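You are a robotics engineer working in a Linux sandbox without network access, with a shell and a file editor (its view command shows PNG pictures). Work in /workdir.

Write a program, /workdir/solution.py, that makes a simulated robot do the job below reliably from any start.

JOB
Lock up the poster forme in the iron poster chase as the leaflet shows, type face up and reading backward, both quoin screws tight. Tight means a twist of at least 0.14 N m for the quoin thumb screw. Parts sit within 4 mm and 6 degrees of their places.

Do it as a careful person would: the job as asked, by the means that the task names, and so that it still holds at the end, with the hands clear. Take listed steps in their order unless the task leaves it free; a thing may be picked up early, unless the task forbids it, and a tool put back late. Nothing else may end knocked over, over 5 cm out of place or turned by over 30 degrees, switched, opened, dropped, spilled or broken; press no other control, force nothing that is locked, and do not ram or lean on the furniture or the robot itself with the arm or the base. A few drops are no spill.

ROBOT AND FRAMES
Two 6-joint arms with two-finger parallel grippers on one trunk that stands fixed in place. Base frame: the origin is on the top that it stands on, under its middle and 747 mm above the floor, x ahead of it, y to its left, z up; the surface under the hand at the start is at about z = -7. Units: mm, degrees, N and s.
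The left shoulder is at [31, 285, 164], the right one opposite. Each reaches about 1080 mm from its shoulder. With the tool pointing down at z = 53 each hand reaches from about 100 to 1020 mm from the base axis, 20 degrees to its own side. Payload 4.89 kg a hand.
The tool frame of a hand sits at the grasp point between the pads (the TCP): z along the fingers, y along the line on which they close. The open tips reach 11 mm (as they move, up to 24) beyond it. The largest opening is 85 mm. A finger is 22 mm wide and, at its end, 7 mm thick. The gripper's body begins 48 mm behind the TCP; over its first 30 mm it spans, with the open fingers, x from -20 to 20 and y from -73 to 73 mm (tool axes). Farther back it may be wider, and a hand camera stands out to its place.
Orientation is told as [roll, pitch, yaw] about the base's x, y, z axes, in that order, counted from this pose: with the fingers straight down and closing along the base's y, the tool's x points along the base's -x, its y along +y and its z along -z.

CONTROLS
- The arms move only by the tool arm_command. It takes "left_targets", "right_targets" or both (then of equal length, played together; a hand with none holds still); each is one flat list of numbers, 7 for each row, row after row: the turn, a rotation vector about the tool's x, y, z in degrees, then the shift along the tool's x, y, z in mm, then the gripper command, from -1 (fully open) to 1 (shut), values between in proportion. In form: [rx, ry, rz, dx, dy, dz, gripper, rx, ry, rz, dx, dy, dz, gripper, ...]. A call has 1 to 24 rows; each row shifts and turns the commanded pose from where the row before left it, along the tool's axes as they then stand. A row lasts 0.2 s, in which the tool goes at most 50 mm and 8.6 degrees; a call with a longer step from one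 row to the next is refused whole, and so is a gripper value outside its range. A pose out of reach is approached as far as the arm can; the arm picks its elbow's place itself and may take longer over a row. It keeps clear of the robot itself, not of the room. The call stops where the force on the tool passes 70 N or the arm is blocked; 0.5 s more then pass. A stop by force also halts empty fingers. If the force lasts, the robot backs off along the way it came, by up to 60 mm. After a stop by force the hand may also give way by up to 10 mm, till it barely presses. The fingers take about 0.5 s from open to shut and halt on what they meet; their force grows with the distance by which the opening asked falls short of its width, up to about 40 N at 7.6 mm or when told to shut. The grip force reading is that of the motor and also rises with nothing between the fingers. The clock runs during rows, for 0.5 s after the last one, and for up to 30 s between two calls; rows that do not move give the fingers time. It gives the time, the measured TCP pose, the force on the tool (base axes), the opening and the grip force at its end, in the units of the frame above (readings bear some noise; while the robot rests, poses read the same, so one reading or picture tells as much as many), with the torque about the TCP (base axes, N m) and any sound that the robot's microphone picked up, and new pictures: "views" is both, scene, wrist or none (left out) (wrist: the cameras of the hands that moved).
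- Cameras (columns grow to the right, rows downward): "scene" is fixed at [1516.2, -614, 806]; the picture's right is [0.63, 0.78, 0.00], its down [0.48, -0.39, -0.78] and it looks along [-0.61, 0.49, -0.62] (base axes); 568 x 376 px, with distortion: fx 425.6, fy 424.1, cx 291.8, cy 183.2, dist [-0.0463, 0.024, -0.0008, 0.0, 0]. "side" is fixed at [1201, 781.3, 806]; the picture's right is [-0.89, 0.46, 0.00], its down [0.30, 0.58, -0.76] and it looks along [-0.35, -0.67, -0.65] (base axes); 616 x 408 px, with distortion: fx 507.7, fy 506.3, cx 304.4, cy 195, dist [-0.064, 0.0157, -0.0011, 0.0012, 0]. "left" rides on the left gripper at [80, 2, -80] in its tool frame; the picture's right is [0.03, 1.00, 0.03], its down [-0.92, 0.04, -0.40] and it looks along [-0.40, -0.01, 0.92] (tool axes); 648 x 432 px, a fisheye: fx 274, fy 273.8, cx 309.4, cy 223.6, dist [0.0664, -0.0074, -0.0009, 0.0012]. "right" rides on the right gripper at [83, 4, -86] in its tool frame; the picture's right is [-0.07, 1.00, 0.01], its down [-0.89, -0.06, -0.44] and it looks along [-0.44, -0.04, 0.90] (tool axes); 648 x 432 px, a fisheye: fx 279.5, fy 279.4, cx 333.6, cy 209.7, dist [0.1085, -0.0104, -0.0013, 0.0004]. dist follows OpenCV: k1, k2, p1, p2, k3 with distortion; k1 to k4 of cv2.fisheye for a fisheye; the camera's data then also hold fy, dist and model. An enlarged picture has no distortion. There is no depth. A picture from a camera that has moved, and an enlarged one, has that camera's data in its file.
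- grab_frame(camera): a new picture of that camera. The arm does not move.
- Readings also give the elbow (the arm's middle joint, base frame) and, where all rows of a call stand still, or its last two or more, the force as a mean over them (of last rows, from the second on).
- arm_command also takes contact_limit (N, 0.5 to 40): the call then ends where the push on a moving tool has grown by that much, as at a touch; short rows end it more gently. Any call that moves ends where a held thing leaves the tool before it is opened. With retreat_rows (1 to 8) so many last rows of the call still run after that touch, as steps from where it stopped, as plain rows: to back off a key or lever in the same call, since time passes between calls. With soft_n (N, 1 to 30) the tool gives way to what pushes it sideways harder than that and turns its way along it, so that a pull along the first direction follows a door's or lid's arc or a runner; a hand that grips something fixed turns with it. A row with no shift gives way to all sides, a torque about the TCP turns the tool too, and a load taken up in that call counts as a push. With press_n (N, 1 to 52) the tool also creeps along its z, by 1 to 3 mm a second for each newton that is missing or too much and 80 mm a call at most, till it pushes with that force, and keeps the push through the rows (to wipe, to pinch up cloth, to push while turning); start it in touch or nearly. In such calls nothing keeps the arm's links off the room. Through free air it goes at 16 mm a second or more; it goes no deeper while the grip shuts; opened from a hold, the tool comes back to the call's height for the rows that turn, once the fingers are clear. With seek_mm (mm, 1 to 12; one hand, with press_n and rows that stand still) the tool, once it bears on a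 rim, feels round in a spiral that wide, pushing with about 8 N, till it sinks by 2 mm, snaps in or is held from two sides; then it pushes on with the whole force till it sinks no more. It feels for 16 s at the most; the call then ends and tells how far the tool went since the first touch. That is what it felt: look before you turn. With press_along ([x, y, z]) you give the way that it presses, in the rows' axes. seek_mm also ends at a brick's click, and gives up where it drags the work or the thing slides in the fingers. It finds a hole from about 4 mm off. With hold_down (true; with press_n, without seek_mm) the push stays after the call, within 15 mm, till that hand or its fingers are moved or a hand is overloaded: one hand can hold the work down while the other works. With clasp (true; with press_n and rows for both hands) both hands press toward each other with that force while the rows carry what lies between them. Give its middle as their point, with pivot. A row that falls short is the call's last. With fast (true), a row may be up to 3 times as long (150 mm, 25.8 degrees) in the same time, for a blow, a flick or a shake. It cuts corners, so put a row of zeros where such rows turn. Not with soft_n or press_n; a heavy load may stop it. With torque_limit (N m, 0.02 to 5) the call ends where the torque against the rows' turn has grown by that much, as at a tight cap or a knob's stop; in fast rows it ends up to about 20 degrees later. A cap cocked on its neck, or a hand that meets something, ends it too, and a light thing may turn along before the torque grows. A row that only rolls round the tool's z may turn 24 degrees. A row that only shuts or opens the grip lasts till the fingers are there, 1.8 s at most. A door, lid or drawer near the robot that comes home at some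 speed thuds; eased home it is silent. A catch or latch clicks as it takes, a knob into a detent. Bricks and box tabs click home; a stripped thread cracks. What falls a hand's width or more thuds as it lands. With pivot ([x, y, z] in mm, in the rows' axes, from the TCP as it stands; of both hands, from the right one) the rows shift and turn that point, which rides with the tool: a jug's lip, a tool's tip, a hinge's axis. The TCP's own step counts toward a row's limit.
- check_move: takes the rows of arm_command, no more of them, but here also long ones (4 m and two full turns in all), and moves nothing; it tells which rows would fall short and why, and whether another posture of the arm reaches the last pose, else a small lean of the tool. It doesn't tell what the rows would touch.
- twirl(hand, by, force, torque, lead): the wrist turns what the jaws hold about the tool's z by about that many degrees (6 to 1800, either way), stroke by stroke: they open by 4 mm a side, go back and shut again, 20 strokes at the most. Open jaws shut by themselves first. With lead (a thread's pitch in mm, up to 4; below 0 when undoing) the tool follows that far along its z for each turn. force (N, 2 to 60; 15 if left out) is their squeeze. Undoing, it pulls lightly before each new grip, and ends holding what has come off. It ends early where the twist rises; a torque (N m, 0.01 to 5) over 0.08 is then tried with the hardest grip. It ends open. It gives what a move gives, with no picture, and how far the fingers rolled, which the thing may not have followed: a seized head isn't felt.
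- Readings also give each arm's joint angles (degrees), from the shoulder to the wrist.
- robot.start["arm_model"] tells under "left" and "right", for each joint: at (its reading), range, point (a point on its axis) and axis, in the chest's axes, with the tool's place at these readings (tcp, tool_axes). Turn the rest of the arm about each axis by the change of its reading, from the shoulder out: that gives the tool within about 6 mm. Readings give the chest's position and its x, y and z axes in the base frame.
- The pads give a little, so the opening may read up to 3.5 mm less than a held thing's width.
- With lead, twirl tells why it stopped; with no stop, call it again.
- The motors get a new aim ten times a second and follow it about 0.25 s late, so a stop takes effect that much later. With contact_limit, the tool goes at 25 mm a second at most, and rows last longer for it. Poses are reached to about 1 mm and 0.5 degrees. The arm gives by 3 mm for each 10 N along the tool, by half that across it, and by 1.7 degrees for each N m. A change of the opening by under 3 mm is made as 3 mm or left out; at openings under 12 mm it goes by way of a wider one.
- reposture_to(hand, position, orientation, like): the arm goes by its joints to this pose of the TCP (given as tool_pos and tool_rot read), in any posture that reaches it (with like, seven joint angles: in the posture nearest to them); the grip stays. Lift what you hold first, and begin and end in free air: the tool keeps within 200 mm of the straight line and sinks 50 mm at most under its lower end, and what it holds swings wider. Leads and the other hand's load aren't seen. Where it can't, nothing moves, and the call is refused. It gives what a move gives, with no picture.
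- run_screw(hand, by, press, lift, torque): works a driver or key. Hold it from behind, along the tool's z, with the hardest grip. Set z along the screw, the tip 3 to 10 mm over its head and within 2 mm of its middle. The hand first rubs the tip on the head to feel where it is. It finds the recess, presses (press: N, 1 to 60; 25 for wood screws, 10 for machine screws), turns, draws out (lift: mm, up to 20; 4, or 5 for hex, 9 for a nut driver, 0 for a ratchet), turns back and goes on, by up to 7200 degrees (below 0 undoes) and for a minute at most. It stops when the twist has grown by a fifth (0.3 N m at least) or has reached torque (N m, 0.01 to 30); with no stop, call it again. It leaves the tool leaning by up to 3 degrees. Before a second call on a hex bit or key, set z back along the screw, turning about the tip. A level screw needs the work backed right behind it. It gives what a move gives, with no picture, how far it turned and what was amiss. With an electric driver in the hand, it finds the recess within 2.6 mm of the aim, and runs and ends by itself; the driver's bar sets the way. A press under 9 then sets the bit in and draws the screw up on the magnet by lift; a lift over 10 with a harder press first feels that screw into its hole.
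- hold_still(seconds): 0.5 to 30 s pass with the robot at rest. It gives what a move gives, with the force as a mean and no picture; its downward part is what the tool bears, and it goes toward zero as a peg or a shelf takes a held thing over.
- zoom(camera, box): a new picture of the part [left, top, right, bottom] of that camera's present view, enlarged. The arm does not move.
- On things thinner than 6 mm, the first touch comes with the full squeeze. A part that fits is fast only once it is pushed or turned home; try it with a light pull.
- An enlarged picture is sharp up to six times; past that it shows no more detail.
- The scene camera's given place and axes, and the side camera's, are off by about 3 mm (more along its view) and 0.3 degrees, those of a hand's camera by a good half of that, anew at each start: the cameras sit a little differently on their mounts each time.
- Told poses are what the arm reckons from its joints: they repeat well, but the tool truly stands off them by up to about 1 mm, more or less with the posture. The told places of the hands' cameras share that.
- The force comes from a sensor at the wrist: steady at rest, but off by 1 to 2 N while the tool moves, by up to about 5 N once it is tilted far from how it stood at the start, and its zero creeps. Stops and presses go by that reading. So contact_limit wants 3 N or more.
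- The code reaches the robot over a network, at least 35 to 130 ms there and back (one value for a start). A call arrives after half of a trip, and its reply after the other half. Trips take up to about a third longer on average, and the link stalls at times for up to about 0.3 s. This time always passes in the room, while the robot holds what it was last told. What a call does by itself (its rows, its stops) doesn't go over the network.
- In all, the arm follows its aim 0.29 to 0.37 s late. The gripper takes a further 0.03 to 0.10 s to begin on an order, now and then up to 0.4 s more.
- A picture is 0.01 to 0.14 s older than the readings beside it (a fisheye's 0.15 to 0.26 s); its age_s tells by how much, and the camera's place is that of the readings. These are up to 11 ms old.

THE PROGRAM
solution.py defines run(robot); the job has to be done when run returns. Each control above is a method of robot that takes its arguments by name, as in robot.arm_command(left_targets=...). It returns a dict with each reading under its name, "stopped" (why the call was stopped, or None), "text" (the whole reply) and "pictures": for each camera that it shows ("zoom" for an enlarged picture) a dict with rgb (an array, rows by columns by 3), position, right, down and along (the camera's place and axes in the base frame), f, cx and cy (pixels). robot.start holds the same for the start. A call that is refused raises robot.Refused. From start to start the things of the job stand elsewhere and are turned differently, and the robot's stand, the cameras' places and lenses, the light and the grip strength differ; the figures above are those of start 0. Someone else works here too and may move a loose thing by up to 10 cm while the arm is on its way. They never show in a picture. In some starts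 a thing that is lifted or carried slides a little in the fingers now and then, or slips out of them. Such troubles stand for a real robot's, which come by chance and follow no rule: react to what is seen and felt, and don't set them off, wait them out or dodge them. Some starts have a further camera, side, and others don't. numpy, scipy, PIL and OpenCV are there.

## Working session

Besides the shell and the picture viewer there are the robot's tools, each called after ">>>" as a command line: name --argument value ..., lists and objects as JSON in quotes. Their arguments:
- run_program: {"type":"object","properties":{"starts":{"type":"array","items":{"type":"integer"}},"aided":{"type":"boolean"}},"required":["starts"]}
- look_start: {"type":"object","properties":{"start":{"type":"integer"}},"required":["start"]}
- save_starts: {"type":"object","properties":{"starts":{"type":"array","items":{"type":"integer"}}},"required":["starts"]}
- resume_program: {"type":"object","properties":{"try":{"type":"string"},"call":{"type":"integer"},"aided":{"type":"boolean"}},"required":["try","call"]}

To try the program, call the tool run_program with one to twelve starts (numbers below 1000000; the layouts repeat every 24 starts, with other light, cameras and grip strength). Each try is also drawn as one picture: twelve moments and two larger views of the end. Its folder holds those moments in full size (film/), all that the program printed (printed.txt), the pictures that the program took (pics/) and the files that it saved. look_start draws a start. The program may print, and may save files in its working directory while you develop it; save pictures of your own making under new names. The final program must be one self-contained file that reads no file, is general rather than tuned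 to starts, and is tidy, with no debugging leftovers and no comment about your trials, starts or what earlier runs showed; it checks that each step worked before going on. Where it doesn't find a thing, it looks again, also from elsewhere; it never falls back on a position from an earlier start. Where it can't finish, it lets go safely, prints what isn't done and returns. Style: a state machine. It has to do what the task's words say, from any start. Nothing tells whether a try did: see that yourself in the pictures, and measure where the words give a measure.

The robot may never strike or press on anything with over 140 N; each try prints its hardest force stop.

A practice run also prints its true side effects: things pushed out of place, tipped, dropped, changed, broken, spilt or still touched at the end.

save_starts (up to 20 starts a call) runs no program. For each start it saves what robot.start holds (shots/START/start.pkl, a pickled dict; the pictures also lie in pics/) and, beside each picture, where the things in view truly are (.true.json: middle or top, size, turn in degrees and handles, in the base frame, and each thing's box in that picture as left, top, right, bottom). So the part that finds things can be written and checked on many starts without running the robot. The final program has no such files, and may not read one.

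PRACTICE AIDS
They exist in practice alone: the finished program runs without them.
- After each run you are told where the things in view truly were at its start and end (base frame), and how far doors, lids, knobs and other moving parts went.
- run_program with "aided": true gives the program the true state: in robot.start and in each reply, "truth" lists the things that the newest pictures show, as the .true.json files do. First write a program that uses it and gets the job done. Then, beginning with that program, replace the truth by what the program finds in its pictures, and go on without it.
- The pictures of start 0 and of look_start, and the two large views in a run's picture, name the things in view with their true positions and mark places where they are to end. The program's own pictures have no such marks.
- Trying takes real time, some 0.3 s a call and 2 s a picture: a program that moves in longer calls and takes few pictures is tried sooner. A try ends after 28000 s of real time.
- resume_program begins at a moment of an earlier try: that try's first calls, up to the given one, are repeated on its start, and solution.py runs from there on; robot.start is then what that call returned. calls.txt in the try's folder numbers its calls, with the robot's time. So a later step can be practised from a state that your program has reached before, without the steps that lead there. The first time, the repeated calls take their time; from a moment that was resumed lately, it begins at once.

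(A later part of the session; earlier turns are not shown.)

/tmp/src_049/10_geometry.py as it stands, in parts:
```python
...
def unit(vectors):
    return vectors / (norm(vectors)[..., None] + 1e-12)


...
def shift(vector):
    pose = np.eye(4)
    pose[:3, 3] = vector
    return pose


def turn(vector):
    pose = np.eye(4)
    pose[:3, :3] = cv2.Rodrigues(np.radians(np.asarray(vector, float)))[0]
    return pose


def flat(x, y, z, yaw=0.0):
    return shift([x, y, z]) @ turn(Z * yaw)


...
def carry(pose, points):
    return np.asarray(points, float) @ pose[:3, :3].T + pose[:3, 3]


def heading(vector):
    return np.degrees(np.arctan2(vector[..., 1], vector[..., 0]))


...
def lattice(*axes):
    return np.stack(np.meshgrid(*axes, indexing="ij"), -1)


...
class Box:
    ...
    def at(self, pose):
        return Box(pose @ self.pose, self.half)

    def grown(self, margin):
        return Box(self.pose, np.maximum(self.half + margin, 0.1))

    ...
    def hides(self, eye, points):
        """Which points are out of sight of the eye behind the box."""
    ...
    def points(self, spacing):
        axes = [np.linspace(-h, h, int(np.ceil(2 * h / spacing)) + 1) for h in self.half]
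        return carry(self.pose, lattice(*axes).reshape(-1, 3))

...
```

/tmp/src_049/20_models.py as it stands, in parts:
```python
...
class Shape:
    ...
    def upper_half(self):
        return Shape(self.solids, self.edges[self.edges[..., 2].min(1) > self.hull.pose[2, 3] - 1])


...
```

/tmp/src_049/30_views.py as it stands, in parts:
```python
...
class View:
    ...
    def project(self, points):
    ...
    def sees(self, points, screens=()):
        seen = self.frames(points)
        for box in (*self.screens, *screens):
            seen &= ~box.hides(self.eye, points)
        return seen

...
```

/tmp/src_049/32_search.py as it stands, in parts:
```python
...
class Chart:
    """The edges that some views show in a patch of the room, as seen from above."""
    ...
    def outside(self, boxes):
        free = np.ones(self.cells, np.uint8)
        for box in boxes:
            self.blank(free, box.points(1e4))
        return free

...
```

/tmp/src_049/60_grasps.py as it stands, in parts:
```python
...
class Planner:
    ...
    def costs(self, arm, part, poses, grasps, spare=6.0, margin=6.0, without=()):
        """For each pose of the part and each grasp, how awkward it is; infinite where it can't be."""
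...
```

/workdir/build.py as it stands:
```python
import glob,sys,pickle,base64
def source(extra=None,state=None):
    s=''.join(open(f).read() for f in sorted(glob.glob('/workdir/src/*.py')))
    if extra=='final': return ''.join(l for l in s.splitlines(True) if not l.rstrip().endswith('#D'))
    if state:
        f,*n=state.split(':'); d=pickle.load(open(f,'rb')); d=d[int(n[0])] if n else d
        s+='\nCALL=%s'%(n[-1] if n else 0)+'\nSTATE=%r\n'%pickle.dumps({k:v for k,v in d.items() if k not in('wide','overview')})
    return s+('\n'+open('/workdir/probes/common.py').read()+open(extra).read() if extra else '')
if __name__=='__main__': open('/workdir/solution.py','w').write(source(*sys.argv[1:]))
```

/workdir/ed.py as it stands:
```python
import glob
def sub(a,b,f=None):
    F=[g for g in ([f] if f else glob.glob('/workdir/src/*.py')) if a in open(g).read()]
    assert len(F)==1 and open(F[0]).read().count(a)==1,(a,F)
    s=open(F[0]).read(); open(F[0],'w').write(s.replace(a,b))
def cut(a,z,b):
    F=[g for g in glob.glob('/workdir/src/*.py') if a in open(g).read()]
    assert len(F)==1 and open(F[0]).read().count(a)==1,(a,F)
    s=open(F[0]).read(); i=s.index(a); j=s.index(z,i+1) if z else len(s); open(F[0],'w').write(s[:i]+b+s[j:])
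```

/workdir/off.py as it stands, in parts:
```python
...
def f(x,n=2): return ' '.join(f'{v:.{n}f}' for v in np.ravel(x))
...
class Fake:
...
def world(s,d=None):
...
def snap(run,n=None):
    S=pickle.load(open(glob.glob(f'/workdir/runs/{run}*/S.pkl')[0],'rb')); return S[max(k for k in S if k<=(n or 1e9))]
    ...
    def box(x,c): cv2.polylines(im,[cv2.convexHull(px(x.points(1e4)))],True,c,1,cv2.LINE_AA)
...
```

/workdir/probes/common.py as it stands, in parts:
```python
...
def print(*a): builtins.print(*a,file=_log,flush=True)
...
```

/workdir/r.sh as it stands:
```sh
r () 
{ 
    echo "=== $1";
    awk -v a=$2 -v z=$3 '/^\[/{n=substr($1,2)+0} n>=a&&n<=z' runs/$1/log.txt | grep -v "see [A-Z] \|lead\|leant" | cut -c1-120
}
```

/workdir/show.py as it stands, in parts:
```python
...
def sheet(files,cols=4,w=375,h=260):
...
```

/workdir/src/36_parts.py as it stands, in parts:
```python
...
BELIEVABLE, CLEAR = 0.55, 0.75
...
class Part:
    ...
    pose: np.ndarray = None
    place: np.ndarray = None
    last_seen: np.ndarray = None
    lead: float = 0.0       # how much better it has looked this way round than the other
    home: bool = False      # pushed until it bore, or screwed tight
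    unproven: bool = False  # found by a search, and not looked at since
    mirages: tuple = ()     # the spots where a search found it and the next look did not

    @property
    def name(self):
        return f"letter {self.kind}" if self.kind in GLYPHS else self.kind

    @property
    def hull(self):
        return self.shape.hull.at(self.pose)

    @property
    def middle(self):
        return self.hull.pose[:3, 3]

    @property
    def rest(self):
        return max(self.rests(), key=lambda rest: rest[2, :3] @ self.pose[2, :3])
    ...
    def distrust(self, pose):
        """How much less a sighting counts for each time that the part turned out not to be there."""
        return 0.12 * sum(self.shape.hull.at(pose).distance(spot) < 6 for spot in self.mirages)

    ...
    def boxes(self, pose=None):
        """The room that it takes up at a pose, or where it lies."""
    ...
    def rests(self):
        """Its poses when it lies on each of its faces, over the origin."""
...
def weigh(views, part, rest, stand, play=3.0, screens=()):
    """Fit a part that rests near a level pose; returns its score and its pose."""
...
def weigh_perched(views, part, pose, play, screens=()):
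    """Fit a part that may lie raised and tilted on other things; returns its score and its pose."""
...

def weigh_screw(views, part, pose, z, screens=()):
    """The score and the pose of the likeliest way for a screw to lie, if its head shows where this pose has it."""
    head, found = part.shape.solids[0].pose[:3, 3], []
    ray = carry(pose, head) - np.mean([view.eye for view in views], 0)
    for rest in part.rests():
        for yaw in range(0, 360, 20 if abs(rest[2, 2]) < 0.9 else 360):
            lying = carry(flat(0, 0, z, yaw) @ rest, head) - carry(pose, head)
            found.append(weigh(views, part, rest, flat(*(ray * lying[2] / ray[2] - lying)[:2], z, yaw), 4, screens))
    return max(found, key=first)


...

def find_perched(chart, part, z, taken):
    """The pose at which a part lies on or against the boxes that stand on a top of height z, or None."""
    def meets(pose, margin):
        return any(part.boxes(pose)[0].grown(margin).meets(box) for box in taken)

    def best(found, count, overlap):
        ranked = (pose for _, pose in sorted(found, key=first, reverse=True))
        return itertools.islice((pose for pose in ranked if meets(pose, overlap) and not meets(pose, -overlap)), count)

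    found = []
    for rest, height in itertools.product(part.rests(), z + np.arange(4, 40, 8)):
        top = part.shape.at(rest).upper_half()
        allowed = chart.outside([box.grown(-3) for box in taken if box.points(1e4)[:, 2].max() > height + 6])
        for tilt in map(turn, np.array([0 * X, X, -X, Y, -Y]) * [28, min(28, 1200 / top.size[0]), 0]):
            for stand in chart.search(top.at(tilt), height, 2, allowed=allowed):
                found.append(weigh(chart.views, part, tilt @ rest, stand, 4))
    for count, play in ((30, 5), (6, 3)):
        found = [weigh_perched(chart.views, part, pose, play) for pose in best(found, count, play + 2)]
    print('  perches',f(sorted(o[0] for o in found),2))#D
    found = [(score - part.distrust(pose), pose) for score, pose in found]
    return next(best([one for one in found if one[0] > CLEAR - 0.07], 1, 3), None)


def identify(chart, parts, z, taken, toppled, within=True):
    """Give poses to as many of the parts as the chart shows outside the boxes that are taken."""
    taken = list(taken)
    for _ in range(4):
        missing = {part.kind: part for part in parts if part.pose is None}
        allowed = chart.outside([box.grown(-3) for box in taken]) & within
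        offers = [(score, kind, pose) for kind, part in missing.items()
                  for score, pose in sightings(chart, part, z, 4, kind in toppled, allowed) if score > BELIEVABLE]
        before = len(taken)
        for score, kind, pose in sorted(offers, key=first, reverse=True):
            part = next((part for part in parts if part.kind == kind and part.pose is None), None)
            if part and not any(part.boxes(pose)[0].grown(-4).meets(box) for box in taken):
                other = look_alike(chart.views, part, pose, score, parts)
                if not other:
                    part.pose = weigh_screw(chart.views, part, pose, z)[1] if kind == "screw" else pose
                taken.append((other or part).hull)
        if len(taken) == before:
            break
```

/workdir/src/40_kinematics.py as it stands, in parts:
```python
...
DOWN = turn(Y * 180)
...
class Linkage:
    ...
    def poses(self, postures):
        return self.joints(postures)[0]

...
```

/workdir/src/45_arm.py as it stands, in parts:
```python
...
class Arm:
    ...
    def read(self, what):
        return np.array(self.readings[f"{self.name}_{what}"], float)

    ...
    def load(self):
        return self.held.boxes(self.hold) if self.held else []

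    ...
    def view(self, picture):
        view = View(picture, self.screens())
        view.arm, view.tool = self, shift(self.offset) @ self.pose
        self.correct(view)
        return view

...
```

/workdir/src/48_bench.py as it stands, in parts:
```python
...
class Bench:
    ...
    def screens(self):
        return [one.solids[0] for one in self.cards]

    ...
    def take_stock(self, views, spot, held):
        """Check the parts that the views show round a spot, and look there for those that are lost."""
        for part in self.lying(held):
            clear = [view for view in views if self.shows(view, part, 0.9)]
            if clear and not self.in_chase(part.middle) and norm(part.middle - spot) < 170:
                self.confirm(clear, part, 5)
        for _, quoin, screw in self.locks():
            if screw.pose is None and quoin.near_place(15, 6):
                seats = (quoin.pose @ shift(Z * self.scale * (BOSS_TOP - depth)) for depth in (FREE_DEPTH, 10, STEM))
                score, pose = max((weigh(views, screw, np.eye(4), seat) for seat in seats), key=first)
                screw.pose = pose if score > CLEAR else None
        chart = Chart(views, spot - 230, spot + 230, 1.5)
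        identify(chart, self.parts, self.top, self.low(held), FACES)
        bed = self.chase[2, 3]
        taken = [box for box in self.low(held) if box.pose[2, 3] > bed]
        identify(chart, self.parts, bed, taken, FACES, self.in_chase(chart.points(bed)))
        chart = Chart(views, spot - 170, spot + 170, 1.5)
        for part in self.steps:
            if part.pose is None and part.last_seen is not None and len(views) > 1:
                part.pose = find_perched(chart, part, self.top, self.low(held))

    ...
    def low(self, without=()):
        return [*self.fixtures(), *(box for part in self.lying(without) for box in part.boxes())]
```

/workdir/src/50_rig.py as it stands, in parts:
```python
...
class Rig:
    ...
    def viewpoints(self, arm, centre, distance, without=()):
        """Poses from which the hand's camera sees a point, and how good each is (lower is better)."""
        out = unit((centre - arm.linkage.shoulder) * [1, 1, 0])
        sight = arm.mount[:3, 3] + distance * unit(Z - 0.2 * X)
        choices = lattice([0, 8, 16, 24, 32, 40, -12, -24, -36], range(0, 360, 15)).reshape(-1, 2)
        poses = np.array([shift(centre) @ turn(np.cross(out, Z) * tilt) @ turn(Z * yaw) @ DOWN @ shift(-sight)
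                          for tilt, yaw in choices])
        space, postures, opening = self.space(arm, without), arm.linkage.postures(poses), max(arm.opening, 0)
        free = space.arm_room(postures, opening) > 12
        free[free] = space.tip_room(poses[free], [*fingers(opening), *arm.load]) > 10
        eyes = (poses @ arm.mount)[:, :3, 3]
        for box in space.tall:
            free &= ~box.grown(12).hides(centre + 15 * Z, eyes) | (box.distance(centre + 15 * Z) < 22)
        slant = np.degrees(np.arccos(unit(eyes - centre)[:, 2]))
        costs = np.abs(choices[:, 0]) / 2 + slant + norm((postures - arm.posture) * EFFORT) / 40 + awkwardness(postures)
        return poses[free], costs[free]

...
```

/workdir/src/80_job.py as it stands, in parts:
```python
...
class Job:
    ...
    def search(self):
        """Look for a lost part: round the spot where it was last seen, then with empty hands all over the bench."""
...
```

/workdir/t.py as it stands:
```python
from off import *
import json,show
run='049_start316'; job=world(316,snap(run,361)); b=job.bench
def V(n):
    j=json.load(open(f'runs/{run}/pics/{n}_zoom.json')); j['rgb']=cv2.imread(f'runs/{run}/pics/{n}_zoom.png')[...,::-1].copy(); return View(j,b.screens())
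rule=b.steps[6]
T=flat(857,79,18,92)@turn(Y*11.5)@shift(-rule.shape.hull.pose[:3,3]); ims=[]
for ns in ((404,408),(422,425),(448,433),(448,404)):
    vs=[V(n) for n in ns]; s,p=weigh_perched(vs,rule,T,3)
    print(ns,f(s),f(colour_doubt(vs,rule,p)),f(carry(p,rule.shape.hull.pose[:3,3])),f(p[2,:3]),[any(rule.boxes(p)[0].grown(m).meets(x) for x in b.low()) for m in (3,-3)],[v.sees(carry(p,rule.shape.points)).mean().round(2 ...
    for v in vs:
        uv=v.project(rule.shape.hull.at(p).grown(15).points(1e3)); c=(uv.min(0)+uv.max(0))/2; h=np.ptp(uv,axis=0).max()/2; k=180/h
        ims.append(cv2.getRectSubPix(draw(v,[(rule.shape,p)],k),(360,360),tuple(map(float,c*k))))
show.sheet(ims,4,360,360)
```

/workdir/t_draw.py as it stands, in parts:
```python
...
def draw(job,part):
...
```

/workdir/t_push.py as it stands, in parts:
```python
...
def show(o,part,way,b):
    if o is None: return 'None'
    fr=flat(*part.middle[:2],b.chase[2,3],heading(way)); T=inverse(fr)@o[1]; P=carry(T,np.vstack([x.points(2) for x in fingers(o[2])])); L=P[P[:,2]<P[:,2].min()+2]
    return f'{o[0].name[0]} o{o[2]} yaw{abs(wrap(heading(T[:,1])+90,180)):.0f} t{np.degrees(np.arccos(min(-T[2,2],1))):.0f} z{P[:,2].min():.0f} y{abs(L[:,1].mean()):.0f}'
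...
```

View /workdir/v/a.png

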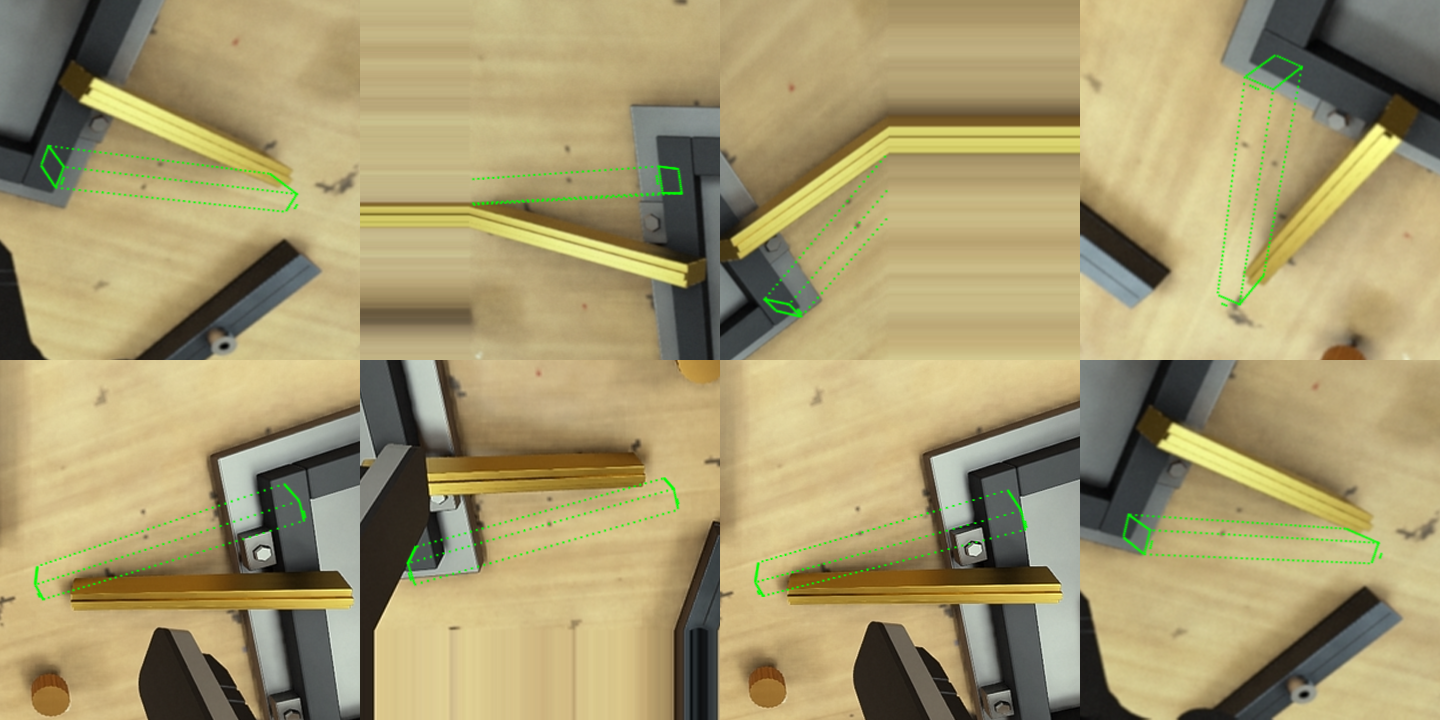

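```bash
cd /workdir; export OMP_NUM_THREADS=1 OPENBLAS_NUM_THREADS=1; sed -i 's/flat(857,79,18,92)@turn(Y\*11.5)/flat(826,66,19,72)@turn(Y*13)/; s/weigh_perched(vs,rule,T,3)/weigh_perched(vs,rule,T,7); s,p=weigh_perched(vs,rule,p,3)/' t.py; python t.py
```

```text
(404, 408) 0.62 0.00 818.00 67.68 13.41 -0.25 0.23 0.94 [True, True] [np.float64(1.0), np.float64(0.94)]
(422, 425) 0.76 0.00 821.37 69.23 17.53 -0.24 -0.03 0.97 [True, False] [np.float64(0.67), np.float64(1.0)]
(448, 433) 0.62 0.00 821.56 65.06 10.78 -0.24 0.38 0.89 [True, True] [np.float64(1.0), np.float64(1.0)]
(448, 404) 0.60 0.00 824.58 65.80 25.36 -0.10 -0.06 0.99 [True, False] [np.float64(1.0), np.float64(1.0)]
```

View /workdir/v/a.png

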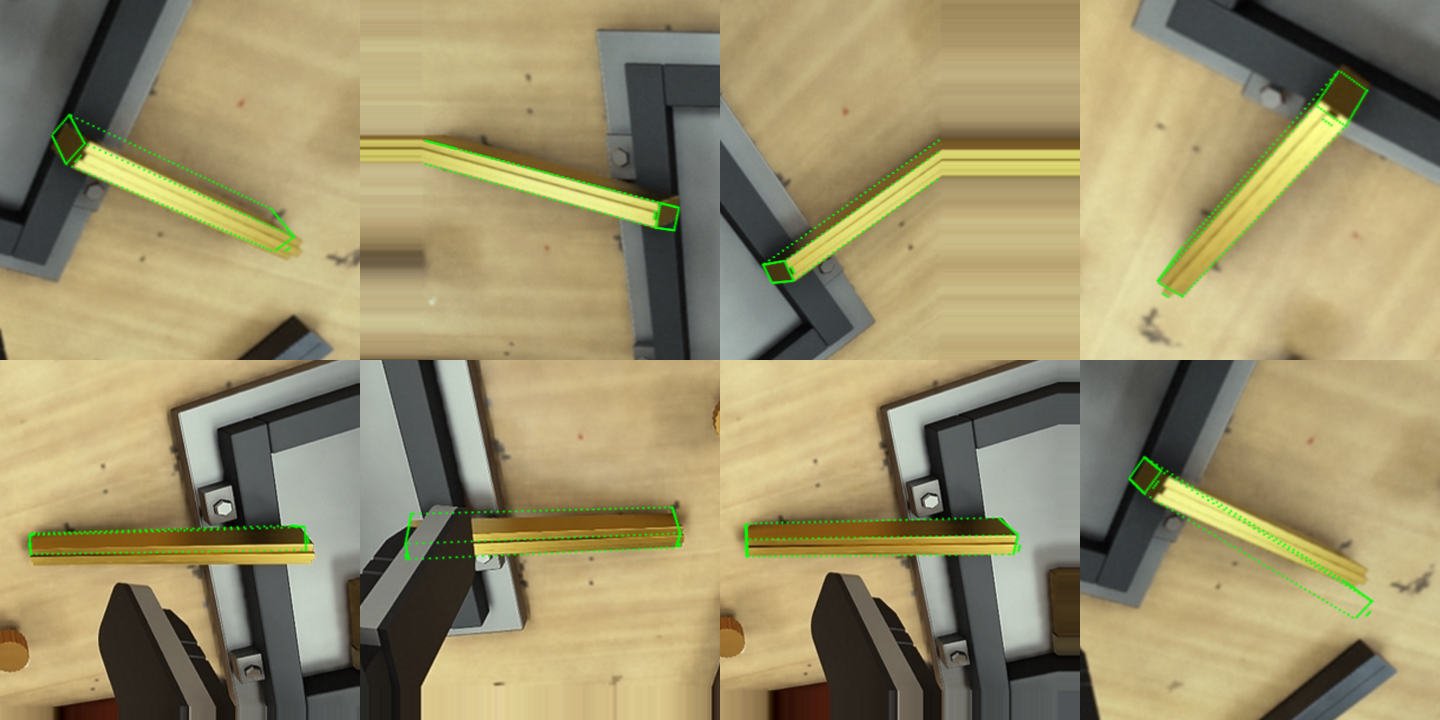

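```bash
cd /workdir; export OMP_NUM_THREADS=1 OPENBLAS_NUM_THREADS=1; for d in runs/03[4-9]* runs/04*; do [ -f $d/log.txt ] && awk -v d=${d#runs/} '/^\[/{if(p)print d,h,p,fo; h=$1" "$3" "$4; p=""; fo=""} /perches/{p=p" "$NF} /^  found/{fo=$0}' $d/log.txt; done | cut -c1-120; cat src/10_geometry.py | sed -n '60,135p'
```

```text
034_start148 [1098] screw t  0.75   found 754 -16 17 100 0.96
034_start148 [1110] screw t  0.88   found 758 -14 6 -74 1.00
034_start158 [374] E t  0.48   found 887 -227 -4 -76 1.00
034_start162 [412] screw t  0.61   found 941 -22 6 76 0.00
034_start164 [499] beech stick  0.61   found 981 374 -1 -143 1.00
035_start172 [470] L t  0.57   found 1044 -303 -10 162 1.00
035_start172 [491] L t  0.45   found 1013 -281 -10 180 1.00
035_start172 [563] E t  0.54   found 897 -311 -10 -165 1.00
035_start173 [386] E t  0.49   found 923 -81 -2 -121 1.00
035_start176 [149] T t  0.46 
035_start176 [320] N t  0.54   found 884 -205 -6 130 1.00
035_start186 [426] screw t  0.54   found 939 -40 6 -105 0.00
035_start188 [449] side stick  0.88   found 757 73 30 80 0.99
035_start191 [465] screw t  0.57   found 890 9 12 24 0.00
035_start191 [488] screw t  0.58   found 887 -6 12 31 0.00
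035_start191 [509] screw t  0.57   found 886 -19 12 29 0.00
035_start191 [549] screw t  0.66   found 883 -64 12 32 0.00
035_start191 [574] screw t  0.72   found 886 -93 3 22 0.10
035_start191 [675] screw t  0.61   found 882 -186 12 -17 0.00
036_start204 [263] E t  0.54   found 909 -282 -7 15 1.00
036_start205 [1014] screw t  0.49 0.47   found 769 396 9 -82 0.00
036_start206 [436] S t  0.45   found 921 -177 -4 54 1.00
036_start212 [149] R t  0.27   found 1022 -241 -1 -87 1.00
036_start213 [246] T t  0.83   found 831 -120 6 69 0.90
036_start213 [441] P t  0.50   found 1072 -146 -5 -90 1.00
041_start216 [258] R t  0.55   found 950 -380 -7 -120 1.00
041_start221 [405] E t  0.56   found 924 -81 -2 -120 1.00
041_start222 [176] rule t  0.52 0.52 
041_start223 [224] I t  0.67   found 921 -346 -1 -58 0.00
041_start224 [147] T t  0.42   found 909 -435 -7 105 1.00
041_start224 [171] N t  0.42   found 943 -116 -7 99 1.00
042_start228 [235] E t  0.52   found 917 -281 -7 15 1.00
042_start230 [821] E t  0.44   found 873 -230 -4 -75 1.00
042_start233 [57] screw t  0.68   found 705 25 4 129 0.00
042_start233 [391] side stick  0.36   found 696 111 -9 -116 1.00
042_start233 [397] screw t  0.55   found 719 14 -6 -168 0.57
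042_start234 [408] screw t  0.37   found 948 -36 6 7 0.00
042_start237 [215] I t  0.58   found 897 -202 -4 -135 1.00
042_start237 [237] P t  0.55   found 1015 7 -4 -60 1.00
042_start239 [465] screw t  0.51 0.66 
042_start239 [550] screw t  0.67   found 888 -93 13 14 0.00
042_start239 [574] screw t  0.83   found 884 -112 4 42 0.01
042_start239 [612] screw t  0.72   found 878 -140 14 33 0.01
042_start244 [565] L t  0.35   found 1029 -363 -10 162 1.00
043_start240 [187] I t  0.54   found 944 -316 -7 15 1.00
043_start240 [209] R t  0.25   found 1036 -161 -7 -90 1.00
043_start246 [162] R t  0.54   found 899 -93 -10 -138 1.00
043_start246 [184] rule t  0.42   found 982 49 -10 -165 1.00
043_start246 [260] quoin t  0.46   found 974 388 -10 177 1.00
043_start261 [210] I t  0.53   found 962 -233 -6 -106 1.00
043_start261 [232] I t  0.54   found 890 -235 -6 89 1.00
043_start261 [688] S t  0.58   found 924 -57 -6 45 1.00
043_start268 [579] L t  0.43   found 935 -325 -10 -151 1.00
044_start250 [119] beech stick  perches 0.72   found 620 96 2 83 0.98
044_start250 [651] beech stick  0.62 0.44 
044_start250 [696] beech stick  0.65 0.52 
044_start250 [778] beech stick  0.65 0.61 
044_start252 [905] screw t  0.62 0.79   found 797 168 6 86 -0.02
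044_start262 [234] P t  0.51   found 947 -145 -4 -164 1.00
044_start262 [262] E t  0.58   found 914 -259 -4 -47 1.00
044_start263 [485] screw t  0.60   found 891 107 12 -175 0.00
044_start271 [760] quoin t  0.87   found 789 -60 25 10 1.00
044_start271 [772] S t  0.43 0.57 
044_start271 [816] S t  0.69   found 675 -151 15 75 0.36
045_start269 [436] A t  0.54 0.49   found 1028 -82 -1 28 1.00
045_start269 [446] L t  0.60 0.66 
045_start269 [503] L t  0.52 0.79   found 670 -80 23 -142 0.31
045_start269 [675] L t  0.62 0.51   found 892 -469 -1 83 1.00
045_start270 [155] R t  0.60   found 894 -86 -10 -138 1.00
045_start272 [151] T t  0.45   found 891 -435 -7 105 1.00
045_start272 [175] N t  0.45   found 951 -120 -7 90 1.00
045_start275 [515] beech stick  0.50   found 843 187 -9 -32 1.00
045_start283 [136] I t  0.59   found 927 -388 -2 -60 1.00
046_start277 [406] E t  0.55   found 938 -110 -5 -43 1.00
046_start286 [384] P t  0.45   found 961 -129 -4 -95 1.00
046_start286 [412] E t  0.39   found 920 -246 -4 36 1.00
046_start287 [523] screw t  0.57   found 886 -51 12 62 0.00
048_start288 [213] R t  0.57   found 945 -143 -7 -81 1.00
048_start288 [332] P t  0.57   found 882 177 -7 -151 1.00
048_start293 [461] E t  0.54   found 923 -79 -1 -120 1.00
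048_start293 [562] A t  0.65   found 985 -105 -1 11 1.00
048_start294 [169] R t  0.50   found 896 -89 -11 -138 1.00
048_start302 [429] S t  0.40   found 927 -183 -4 72 1.00
048_start306 [504] screw t  0.67   found 964 35 6 -53 0.00
048_start306 [533] screw t  0.57   found 960 -59 6 -90 0.00
048_start309 [221] I t  0.56   found 902 -201 -5 46 1.00
048_start309 [243] P t  0.59   found 1014 8 -5 -60 1.00
048_start309 [514] P t  0.66   found 926 -71 -5 -98 1.00
048_start309 [536] P t  0.65 
048_start309 [859] L t  0.55 
049_start296 [153] T t  0.45   found 892 -441 -6 105 1.00
049_start296 [177] N t  0.53   found 943 -120 -6 88 1.00
049_start296 [201] N t  0.65   found 884 -215 -6 60 1.00
049_start296 [573] quoin t  0.87   found 971 259 -6 21 1.00
049_start312 [196] I t  0.57   found 939 -313 -7 -167 1.00
049_start312 [218] R t  0.59   found 1036 -162 -7 -90 1.00
049_start316 [361] rule t  0.75   found 621 -136 -3 86 0.93
049_start316 [371] rule t  0.56 0.53 
049_start316 [537] rule t  0.54 0.68   found 620 -136 -18 -94 0.99
049_start316 [562] rule t  0.56 0.69   found 621 -135 -17 -94 0.99
049_start316 [608] rule t  0.54 0.69   found 621 -135 -18 -94 0.99
def flats(x, y, z, yaw):
    """Many level poses at once."""
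    x, y, z, cos, sin, zero = np.broadcast_arrays(x, y, z, np.cos(np.radians(yaw)), np.sin(np.radians(yaw)), 0)
    entries = [cos, -sin, zero, x, sin, cos, zero, y, zero, zero, zero + 1, z, zero, zero, zero, zero + 1]
    return np.stack(entries, -1).reshape(*x.shape, 4, 4)


def carry(pose, points):
    return np.asarray(points, float) @ pose[:3, :3].T + pose[:3, 3]


def heading(vector):
    return np.degrees(np.arctan2(vector[..., 1], vector[..., 0]))


def toward(yaw):
    return turn(Z * yaw)[:3, 0]


def turn_between(one, other):
    """The rotation vector from one pose to another, in the first one's axes."""
    return Rotation.from_matrix(one[:3, :3].T @ other[:3, :3]).as_rotvec(degrees=True)


def lattice(*axes):
    return np.stack(np.meshgrid(*axes, indexing="ij"), -1)


@dataclass
class Box:
    pose: np.ndarray
    half: np.ndarray

    @staticmethod
    def between(low, high):
        low, high = np.array(low, float), np.array(high, float)
        return Box(shift((low + high) / 2), np.abs(high - low) / 2)

    @staticmethod
    def standing(length, width, bottom, top):
        return Box.between([-length / 2, -width / 2, bottom], [length / 2, width / 2, top])

    def at(self, pose):
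        return Box(pose @ self.pose, self.half)

    def grown(self, margin):
        return Box(self.pose, np.maximum(self.half + margin, 0.1))

    def distance(self, points):
        """Signed distance of points from the box."""
        over = np.abs((points - self.pose[:3, 3]) @ self.pose[:3, :3]) - self.half
        return norm(np.maximum(over, 0)) + np.minimum(over.max(-1), 0)

    def meets(self, other):
        if other.distance(self.pose[:3, 3]) > norm(self.half):
            return False
        return bool(other.distance(self.points(5)).min() < 0)

    def hides(self, eye, points):
        """Which points are out of sight of the eye behind the box."""
        local = inverse(self.pose)
        start = carry(local, points)
        ray = carry(local, eye) - start + 1e-9
        one, other = (-self.half + 0.05 - start) / ray, (self.half - 0.05 - start) / ray
        enter, leave = np.minimum(one, other).max(-1), np.maximum(one, other).min(-1)
        return (enter < leave) & (leave > 0) & (enter < 1)

    def points(self, spacing):
        axes = [np.linspace(-h, h, int(np.ceil(2 * h / spacing)) + 1) for h in self.half]
        return carry(self.pose, lattice(*axes).reshape(-1, 3))

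    def edges(self):
        corners = self.points(3 * self.half.max())
        return [(corners[i], corners[i | bit]) for bit in (1, 2, 4) for i in range(8) if not i & bit]
```

```bash
cd /workdir; export OMP_NUM_THREADS=1 OPENBLAS_NUM_THREADS=1; source r.sh; awk '/^\[153\]/,/^\[177\]/' runs/049_start296/log.txt | cut -c1-120; awk '/^\[218\]/,/^\[240\]/' runs/049_start312/log.txt | cut -c1-120 | head -12; cat > sv.py <<'EOF'
from off import *
import json,show,re
def searchviews(run,n):
    """job at call n, and the zoom views of the SEARCH state that starts there"""
    s=int(run.split('start')[1]); d=snap(run,n); job=world(s,d); b=job.bench
    marks=sorted({int(m) for m in re.findall(r'^\[(\d+)\]',open(f'runs/{run}/log.txt').read(),re.M)}); end=min([m for m in marks if m>n] or [1e9])
    zs=[int(l.split()[0]) for l in open(f'runs/{run}/calls.txt') if 'zoom' in l]; pics=sorted(glob.glob(f'runs/{run}/pics/*_zoom.json'),key=lambda p:int(p.split('/')[-1].split('_')[0]))
    C={int(l.split()[0]):l.split() for l in open(f'runs/{run}/calls2.txt') if l[0].isdigit()}; V=[]
    for a,(c,o) in zip(job.rig.arms,d['arms']): a.correction,a.offset=c,o
    for k,p in zip(zs,pics):
        if n<k<=end:
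            w=C[k-1]; a=job.rig.arms[w[1]=='left']; T=a.linkage.poses(np.array(w[7:13],float))[0]; T[:3,3]=np.array(w[3:6],float)
            a.readings[a.name+'_tool_pos']=T[:3,3]+a.offset; a.readings[a.name+'_tool_rot']=Rotation.from_matrix((T@DOWN)[:3,:3]).as_euler('xyz',degrees=True); a.readings[a.name+'_opening']=float(w[18])
            j=json.load(open(p)); j['rgb']=cv2.imread(p[:-4]+'png')[...,::-1].copy(); v=a.view(j); v.screens+=b.screens(); V.append(v)
    return job,V
def crop(v,shape,p,w=240,m=20):
    uv=v.project(shape.hull.at(p).grown(m).points(1e3)); c=(uv.min(0)+uv.max(0))/2; h=np.ptp(uv,axis=0).max()/2; k=min(w/2/h,5)
    return cv2.getRectSubPix(draw(v,[(shape,p)],k),(w,w),tuple(map(float,c*k)))
EOF
cat > t.py <<'EOF'
from sv import *
ims=[]
for run,n in (('049_start296',153),('049_start296',177),('049_start312',218),('048_start309',221),('048_start302',429),('048_start294',169)):
    job,V=searchviews(run,n); b=job.bench
    print(run,n,len(V),[(p.kind,p.last_seen is not None and p.last_seen.round()) for p in b.steps if p.pose is None])
    ims+=[v.picture['rgb'][...,::-1] for v in (V+V)[:3]]
show.sheet(ims,6,260,220)
EOF
python t.py
```

```text
[153] SEARCH T t 307.7
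  see I 0.80 moved 0.2 0.5 -0.3 at -257.8 -67.7
  see rule 0.86 moved 0.1 -0.1 0.2 at -471.5 -91.1
  see L 0.86 moved -0.2 0.6 0.2 at -301.2 -67.6
  perches 0.41 0.41 0.41 0.43 0.43 0.45
  found 892 -441 -6 105 1.00
[162] RAKE None t 342.2
  hold -0.1 -0.5 0.1 r -0.2 -0.1 0.2 0.77 0.74 0.74 0.53 0.58
  lead 0.70 0.78 -0.07
  see N 0.78 moved 0.3 0.4 179.6 at 67.9 -215.8
  swept N right beech stick 98 144 err 0.9 -1.3 0.7 to 949 -119 -89
[177] SEARCH N t 374.4
[218] SEARCH R t 439.8
  see E 0.89 moved -0.2 0.2 -0.1 at -85.1 -67.7
  perches 0.45 0.45 0.47 0.48 0.51 0.59
  see I 0.79 moved -0.2 -0.3 -0.3 at -263.2 -169.1
  found 1036 -162 -7 -90 1.00
[227] RAKE None t 473.1
  hold -0.2 0.2 0.4 r 0.0 0.1 -0.1 0.99 0.91 0.91 0.60 0.86
  see R 0.77 moved -0.5 -0.2 -0.1 at -147.9 -281.4
  swept R right side stick 54 144 err 0.1 -1.6 0.5 to 986 -259 -160
[240] SEARCH R t 497.5
049_start296 153 3 [('T', array([ 892., -439.,    5.]))]
049_start296 177 3 [('N', array([ 949., -119.,    5.]))]
049_start312 218 3 [('R', array([1033., -160.,    5.]))]
048_start309 221 3 [('I', array([ 907., -195.,    6.]))]
048_start302 429 3 [('S', array([ 930., -187.,    7.]))]
048_start294 169 3 [('R', array([899., -90.,   0.]))]
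```

View /workdir/v/a.png

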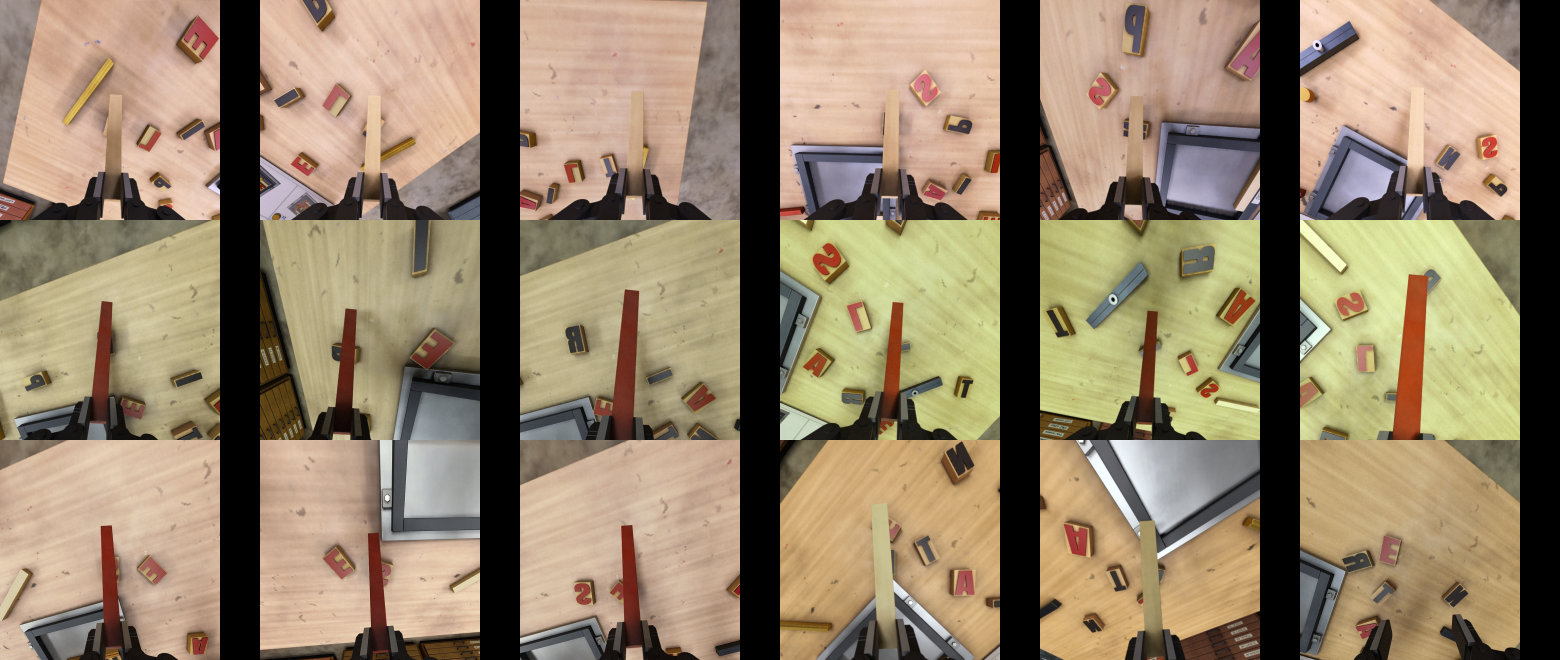

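```bash
cd /workdir; export OMP_NUM_THREADS=1 OPENBLAS_NUM_THREADS=1; cat > e.py <<'EOF'
from ed import *
sub('''        """Poses from which the hand's camera sees a point, and how good each is (lower is better)."""''','''        """Poses from which the hand's camera sees a point past what it holds, and what each costs."""''')
sub("unit(Z - 0.2 * X)","unit(Z - 0.2 * X + 0.25 * Y * bool(arm.held))")
sub('''def weigh_screw(''','''def weigh_propped(views, part, rest, pose, z, boxes):
    """Fit a part that rests with each half on one of the boxes or on the top of height z."""
    length, width, height = part.shape.at(rest).size
    reach = np.linspace(1, length / 2, 25)
    for play in (12, 6, 3, 2):
        level = flat(*carry(pose, part.shape.hull.pose[:3, 3])[:2], 0, heading(pose[:, 0]))
        sole = carry(level, lattice([*-reach, *reach], [-width / 2, 0, width / 2], [0]))
        tops = [np.where(box.hides(level[:3, 3] + 1e5 * Z, sole + z * Z), box.top, z) for box in boxes]
        back, front = np.max(tops, (0, 2, 3)).reshape(2, -1)
        slopes = (front - back[:, None]) / (reach + reach[:, None])
        middle, slope = max(zip((front - slopes * reach).flat, slopes.flat))
        tilt = shift(Z * (middle + height / 2)) @ turn(Y * -np.degrees(np.arctan(slope))) @ shift(Z * -height / 2)
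        score, pose = weigh(views, part, rest, level @ tilt, play)
    return score, pose


def weigh_screw(''')
sub("for box in taken if box.points(1e4)[:, 2].max() > height + 6]","for box in taken if box.top > height + 6]")
sub('''    def at(self, pose):
        return Box(pose @ self.pose, self.half)
''','''    @property
    def top(self):
        return self.pose[2, 3] + np.abs(self.pose[2, :3]) @ self.half

    def at(self, pose):
        return Box(pose @ self.pose, self.half)
''')
sub('''        found = [weigh_perched(chart.views, part, pose, play) for pose in best(found, count, play + 2)]
''','''        poses = list(best(found, count, play + 2))
        found = [weigh_perched(chart.views, part, pose, play) for pose in poses]
        if part.shape.size[0] > 100:
            found += [weigh_propped(chart.views, part, rest, pose, z, taken) for pose in poses for rest in part.rests()]
''')
sub('''        ranked = (pose for _, pose in sorted(found, key=first, reverse=True))
''','''        ranked = (pose for _, pose in sorted(found, key=first, reverse=True)
                  if carry(pose, part.shape.points)[:, 2].min() > z - overlap)
''')
EOF
python e.py; cat > t.py <<'EOF'
from sv import *
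from multiprocessing import Pool
cv2.setNumThreads(1)
import off; off.print=lambda *a: None
def one(c):
    run,n,kind,idx,spot=c
    job,V=searchviews(run,n); b=job.bench; part=next(p for p in b.steps if p.pose is None and p.kind==kind); V=[V[i] for i in idx]
    spot=np.array([*(part.last_seen[:2] if spot is None else spot),b.top]); t=time.time(); out=[]
    off.print=lambda *a: out.append(a[1][-30:])
    p=find_perched(Chart(V,spot-170,spot+170,1.5),part,b.top,b.low())
    print(c,out,p is not None and (f(carry(p,part.shape.hull.pose[:3,3]),0),f(heading(p[:,0]),0),f(p[2,:3])),round(time.time()-t),flush=True)
    return [crop(v,part.shape,p) if p is not None else v.picture['rgb'][...,::-1] for v in V]
C=[('049_start316',361,'rule',(0,1),(830,25)),('049_start316',361,'rule',(0,1),None),('049_start316',371,'rule',(2,3),(757,-93)),('049_start316',371,'rule',(5,9),(705,151)),('049_start316',371,'rule',(5,9),(974,132)),
('049_start316',537,'rule',(2,3),(757,-93)),('035_start188',449,'side stick',(0,1),None),('044_start271',760,'quoin',(0,1),None),('049_start296',573,'quoin',(0,1),None),('044_start250',119,'beech stick',(-2,-1),(700,0)),('045_start275',515,'beech stick',(0,1),None),('041_start222',176,'rule',(0,1),None)]
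with Pool(2) as P: R=P.map(one,C,1)
show.sheet(sum(R,[]),6,240,240)
EOF
python t.py
```

```text
('049_start316', 361, 'rule', (0, 1), None) [' 0.58 0.58 0.62 0.67 0.74 0.75'] ('626 -136 8', '86', '0.01 0.36 0.93') 18
('049_start316', 361, 'rule', (0, 1), (830, 25)) [' 0.77 0.77 0.80 0.80 0.80 0.80'] ('821 66 21', '-105', '0.24 0.04 0.97') 18
('049_start316', 371, 'rule', (5, 9), (705, 151)) [' 0.53 0.53 0.66 0.66 0.66 0.66'] False 15
('049_start316', 371, 'rule', (2, 3), (757, -93)) [' 0.43 0.44 0.44 0.48 0.49 0.49'] False 18
('049_start316', 371, 'rule', (5, 9), (974, 132)) [' 0.48 0.48 0.49 0.49 0.49 0.51'] False 16
('049_start316', 537, 'rule', (2, 3), (757, -93)) [' 0.54 0.56 0.56 0.65 0.66 0.66'] False 18
('035_start188', 449, 'side stick', (0, 1), None) [' 0.88 0.88 0.88 0.88 0.88 0.88'] ('758 74 38', '80', '-0.12 -0.00 0.99') 10
('044_start271', 760, 'quoin', (0, 1), None) [' 0.87 0.87 0.87 0.87 0.87 0.87'] ('789 -60 37', '-170', '0.00 0.01 1.00') 16
('049_start296', 573, 'quoin', (0, 1), None) [' 0.44 0.44 0.44 0.44 0.44 0.50'] False 19
('044_start250', 119, 'beech stick', (-2, -1), (700, 0)) [' 0.58 0.72 0.73 0.74 0.74 0.74'] ('621 96 10', '83', '0.01 0.18 0.98') 10
('045_start275', 515, 'beech stick', (0, 1), None) [' 0.37 0.37 0.38 0.39 0.44 0.51'] False 9
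('041_start222', 176, 'rule', (0, 1), None) [' 0.23 0.24 0.29 0.33 0.34 0.40'] False 19
```

View /workdir/v/a.png

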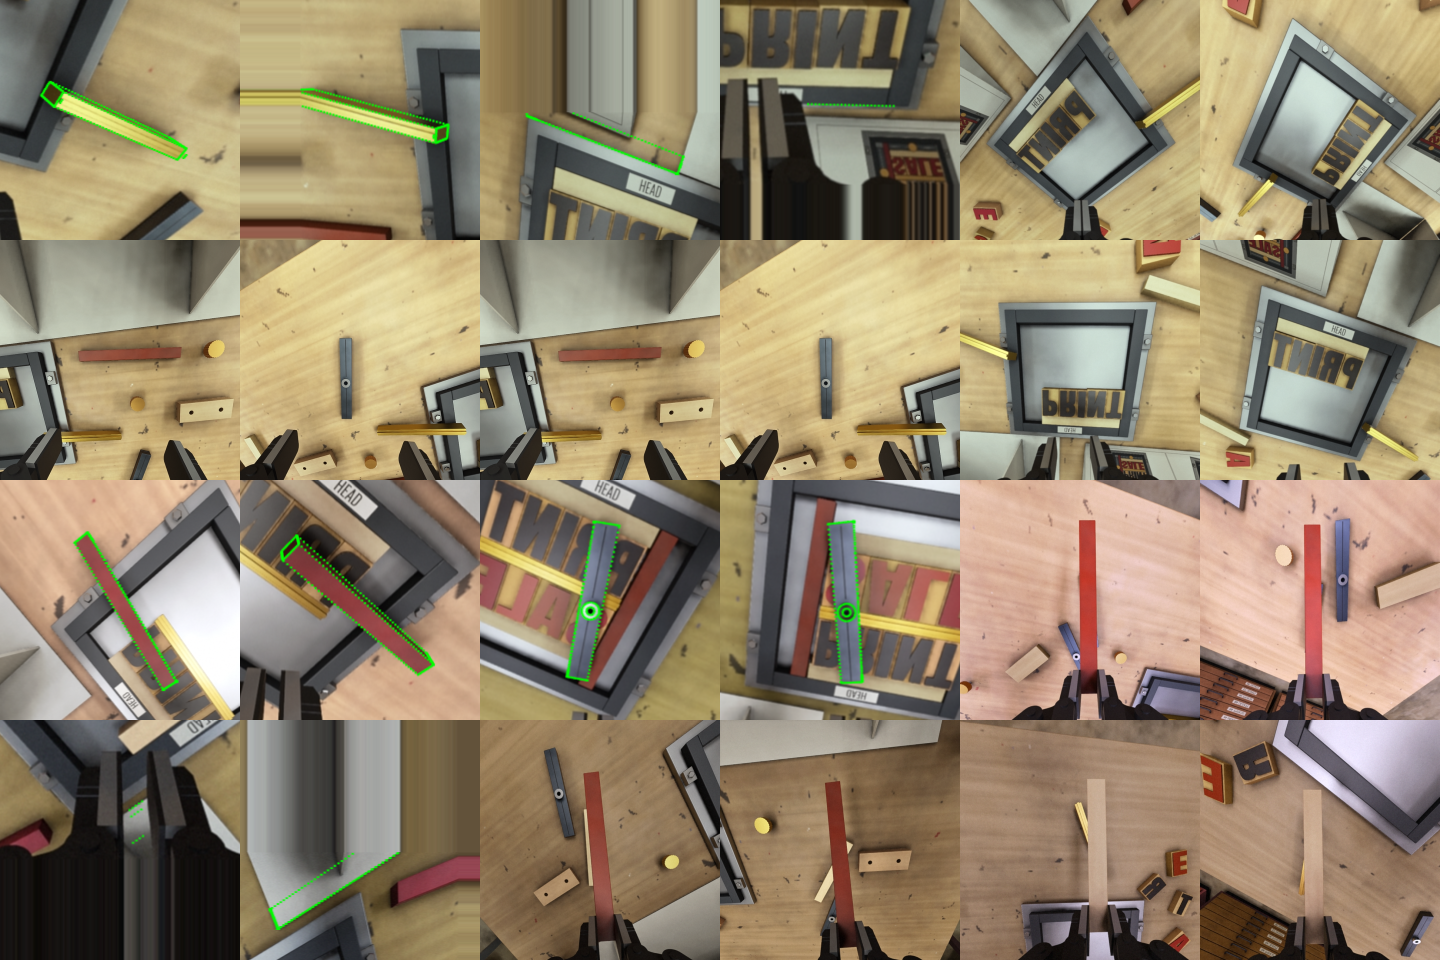

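```bash
cd /workdir; export OMP_NUM_THREADS=1 OPENBLAS_NUM_THREADS=1; cat > e.py <<'EOF'
from ed import *
cut('''def find_perched(''','''def identify(''','''def find_perched(chart, part, z, taken):
    """The pose at which a part lies on or against the boxes that stand on a top of height z, or None."""
    def meets(pose, margin):
        return any(part.boxes(pose)[0].grown(margin).meets(box) for box in taken)

    def perched(pose, play):
        return meets(pose, play) and not meets(pose, -play) and carry(pose, part.shape.points)[:, 2].min() > z - play

    def merit(sighting):
        score, pose = sighting
        hidden = 1 - min(view.sees(carry(pose, part.shape.points)).mean() for view in chart.views)
        return score - 0.3 * hidden - part.distrust(pose)

    def best(found, count, play):
        ranked = (pose for _, pose in sorted(found, key=merit, reverse=True))
        return list(itertools.islice((pose for pose in ranked if perched(pose, play)), count))

    found = []
    for rest, height in itertools.product(part.rests(), z + np.arange(4, 40, 8)):
        top = part.shape.at(rest).upper_half()
        allowed = chart.outside([box.grown(-3) for box in taken if box.top > height + 6])
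        for tilt in map(turn, np.array([0 * X, X, -X, Y, -Y]) * [28, min(28, 1200 / top.size[0]), 0]):
            for stand in chart.search(top.at(tilt), height, 2, allowed=allowed):
                found.append(weigh(chart.views, part, tilt @ rest, stand, 4))
    for count, play in ((30, 5), (6, 3)):
        poses = best(found, count, play + 2)
        found = [weigh_perched(chart.views, part, pose, play) for pose in poses]
        if part.shape.size[0] > 100:
            found += [weigh_propped(chart.views, part, rest, pose, z, taken) for pose in poses for rest in part.rests()]
    print('  perches',f(sorted(map(merit,found))[-6:],2))#D
    return next(iter(best([one for one in found if merit(one) > CLEAR - 0.07], 1, 3)), None)


''')
sub('''        chart = Chart(views, spot - 170, spot + 170, 1.5)
''','')
EOF
python e.py; sed -i 's/spot-170,spot+170/spot-230,spot+230/' t.py; python - <<'EOF'
s=open('t.py').read()
i=s.index("('049_start296',573"); j=s.index("with Pool")
s=s[:i]+"('044_start250',119,'beech stick',(-2,-1),(700,0)),('036_start213',246,'T',(0,1),None),('034_start148',1098,'screw',(0,1),None),('034_start148',1110,'screw',(0,1),None),('045_start269',503,'L',(-2,-1),(750,-80)),('044_start271',816,'S',(-2,-1),(750,-100)),('044_start252',905,'screw',(-2,-1),(780,60))]\n"+s[j:]
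open('t.py','w').write(s)
EOF
python t.py
```

```text
('049_start316', 361, 'rule', (0, 1), None) ['0.61 0.73 0.74 0.74 0.76 0.77'] ('821 66 21', '-105', '0.24 0.04 0.97') 22
('049_start316', 361, 'rule', (0, 1), (830, 25)) ['0.74 0.74 0.76 0.76 0.77 0.77'] ('821 66 21', '-105', '0.24 0.04 0.97') 23
('049_start316', 371, 'rule', (5, 9), (705, 151)) ['0.23 0.23 0.24 0.31 0.36 0.36'] False 21
('049_start316', 371, 'rule', (2, 3), (757, -93)) ['0.40 0.40 0.41 0.43 0.44 0.44'] False 23
('049_start316', 371, 'rule', (5, 9), (974, 132)) ['0.21 0.21 0.21 0.21 0.23 0.23'] False 22
('049_start316', 537, 'rule', (2, 3), (757, -93)) ['0.37 0.38 0.42 0.43 0.53 0.54'] False 23
('035_start188', 449, 'side stick', (0, 1), None) ['0.88 0.88 0.88 0.88 0.88 0.88'] ('758 74 38', '80', '-0.12 -0.00 0.99') 14
('044_start271', 760, 'quoin', (0, 1), None) ['0.87 0.87 0.87 0.87 0.87 0.87'] ('789 -60 37', '-170', '0.00 0.01 1.00') 23
('044_start250', 119, 'beech stick', (-2, -1), (700, 0)) ['0.40 0.41 0.41 0.42 0.42 0.45'] False 13
('034_start148', 1098, 'screw', (0, 1), None) ['0.70 0.75 0.75 0.75 0.75 0.75'] ('758 -15 30', '100', '-0.01 0.29 0.96') 14
('036_start213', 246, 'T', (0, 1), None) ['0.65 0.83 0.83 0.83 0.83 0.83'] ('827 -119 16', '69', '0.06 -0.44 0.90') 23
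('034_start148', 1110, 'screw', (0, 1), None) ['0.82 0.82 0.83 0.83 0.85 0.86'] ('758 -15 34', '-73', '-0.01 0.01 -1.00') 14
('045_start269', 503, 'L', (-2, -1), (750, -80)) ['0.36 0.44 0.46 0.47 0.51 0.70'] ('660 -80 27', '-143', '-0.92 0.23 0.31') 24
('044_start271', 816, 'S', (-2, -1), (750, -100)) ['0.41 0.42 0.44 0.45 0.48 0.53'] False 22
('044_start252', 905, 'screw', (-2, -1), (780, 60)) ['0.46 0.50 0.55 0.55 0.66 0.79'] ('811 166 6', '86', '-0.69 0.72 -0.02') 14
```

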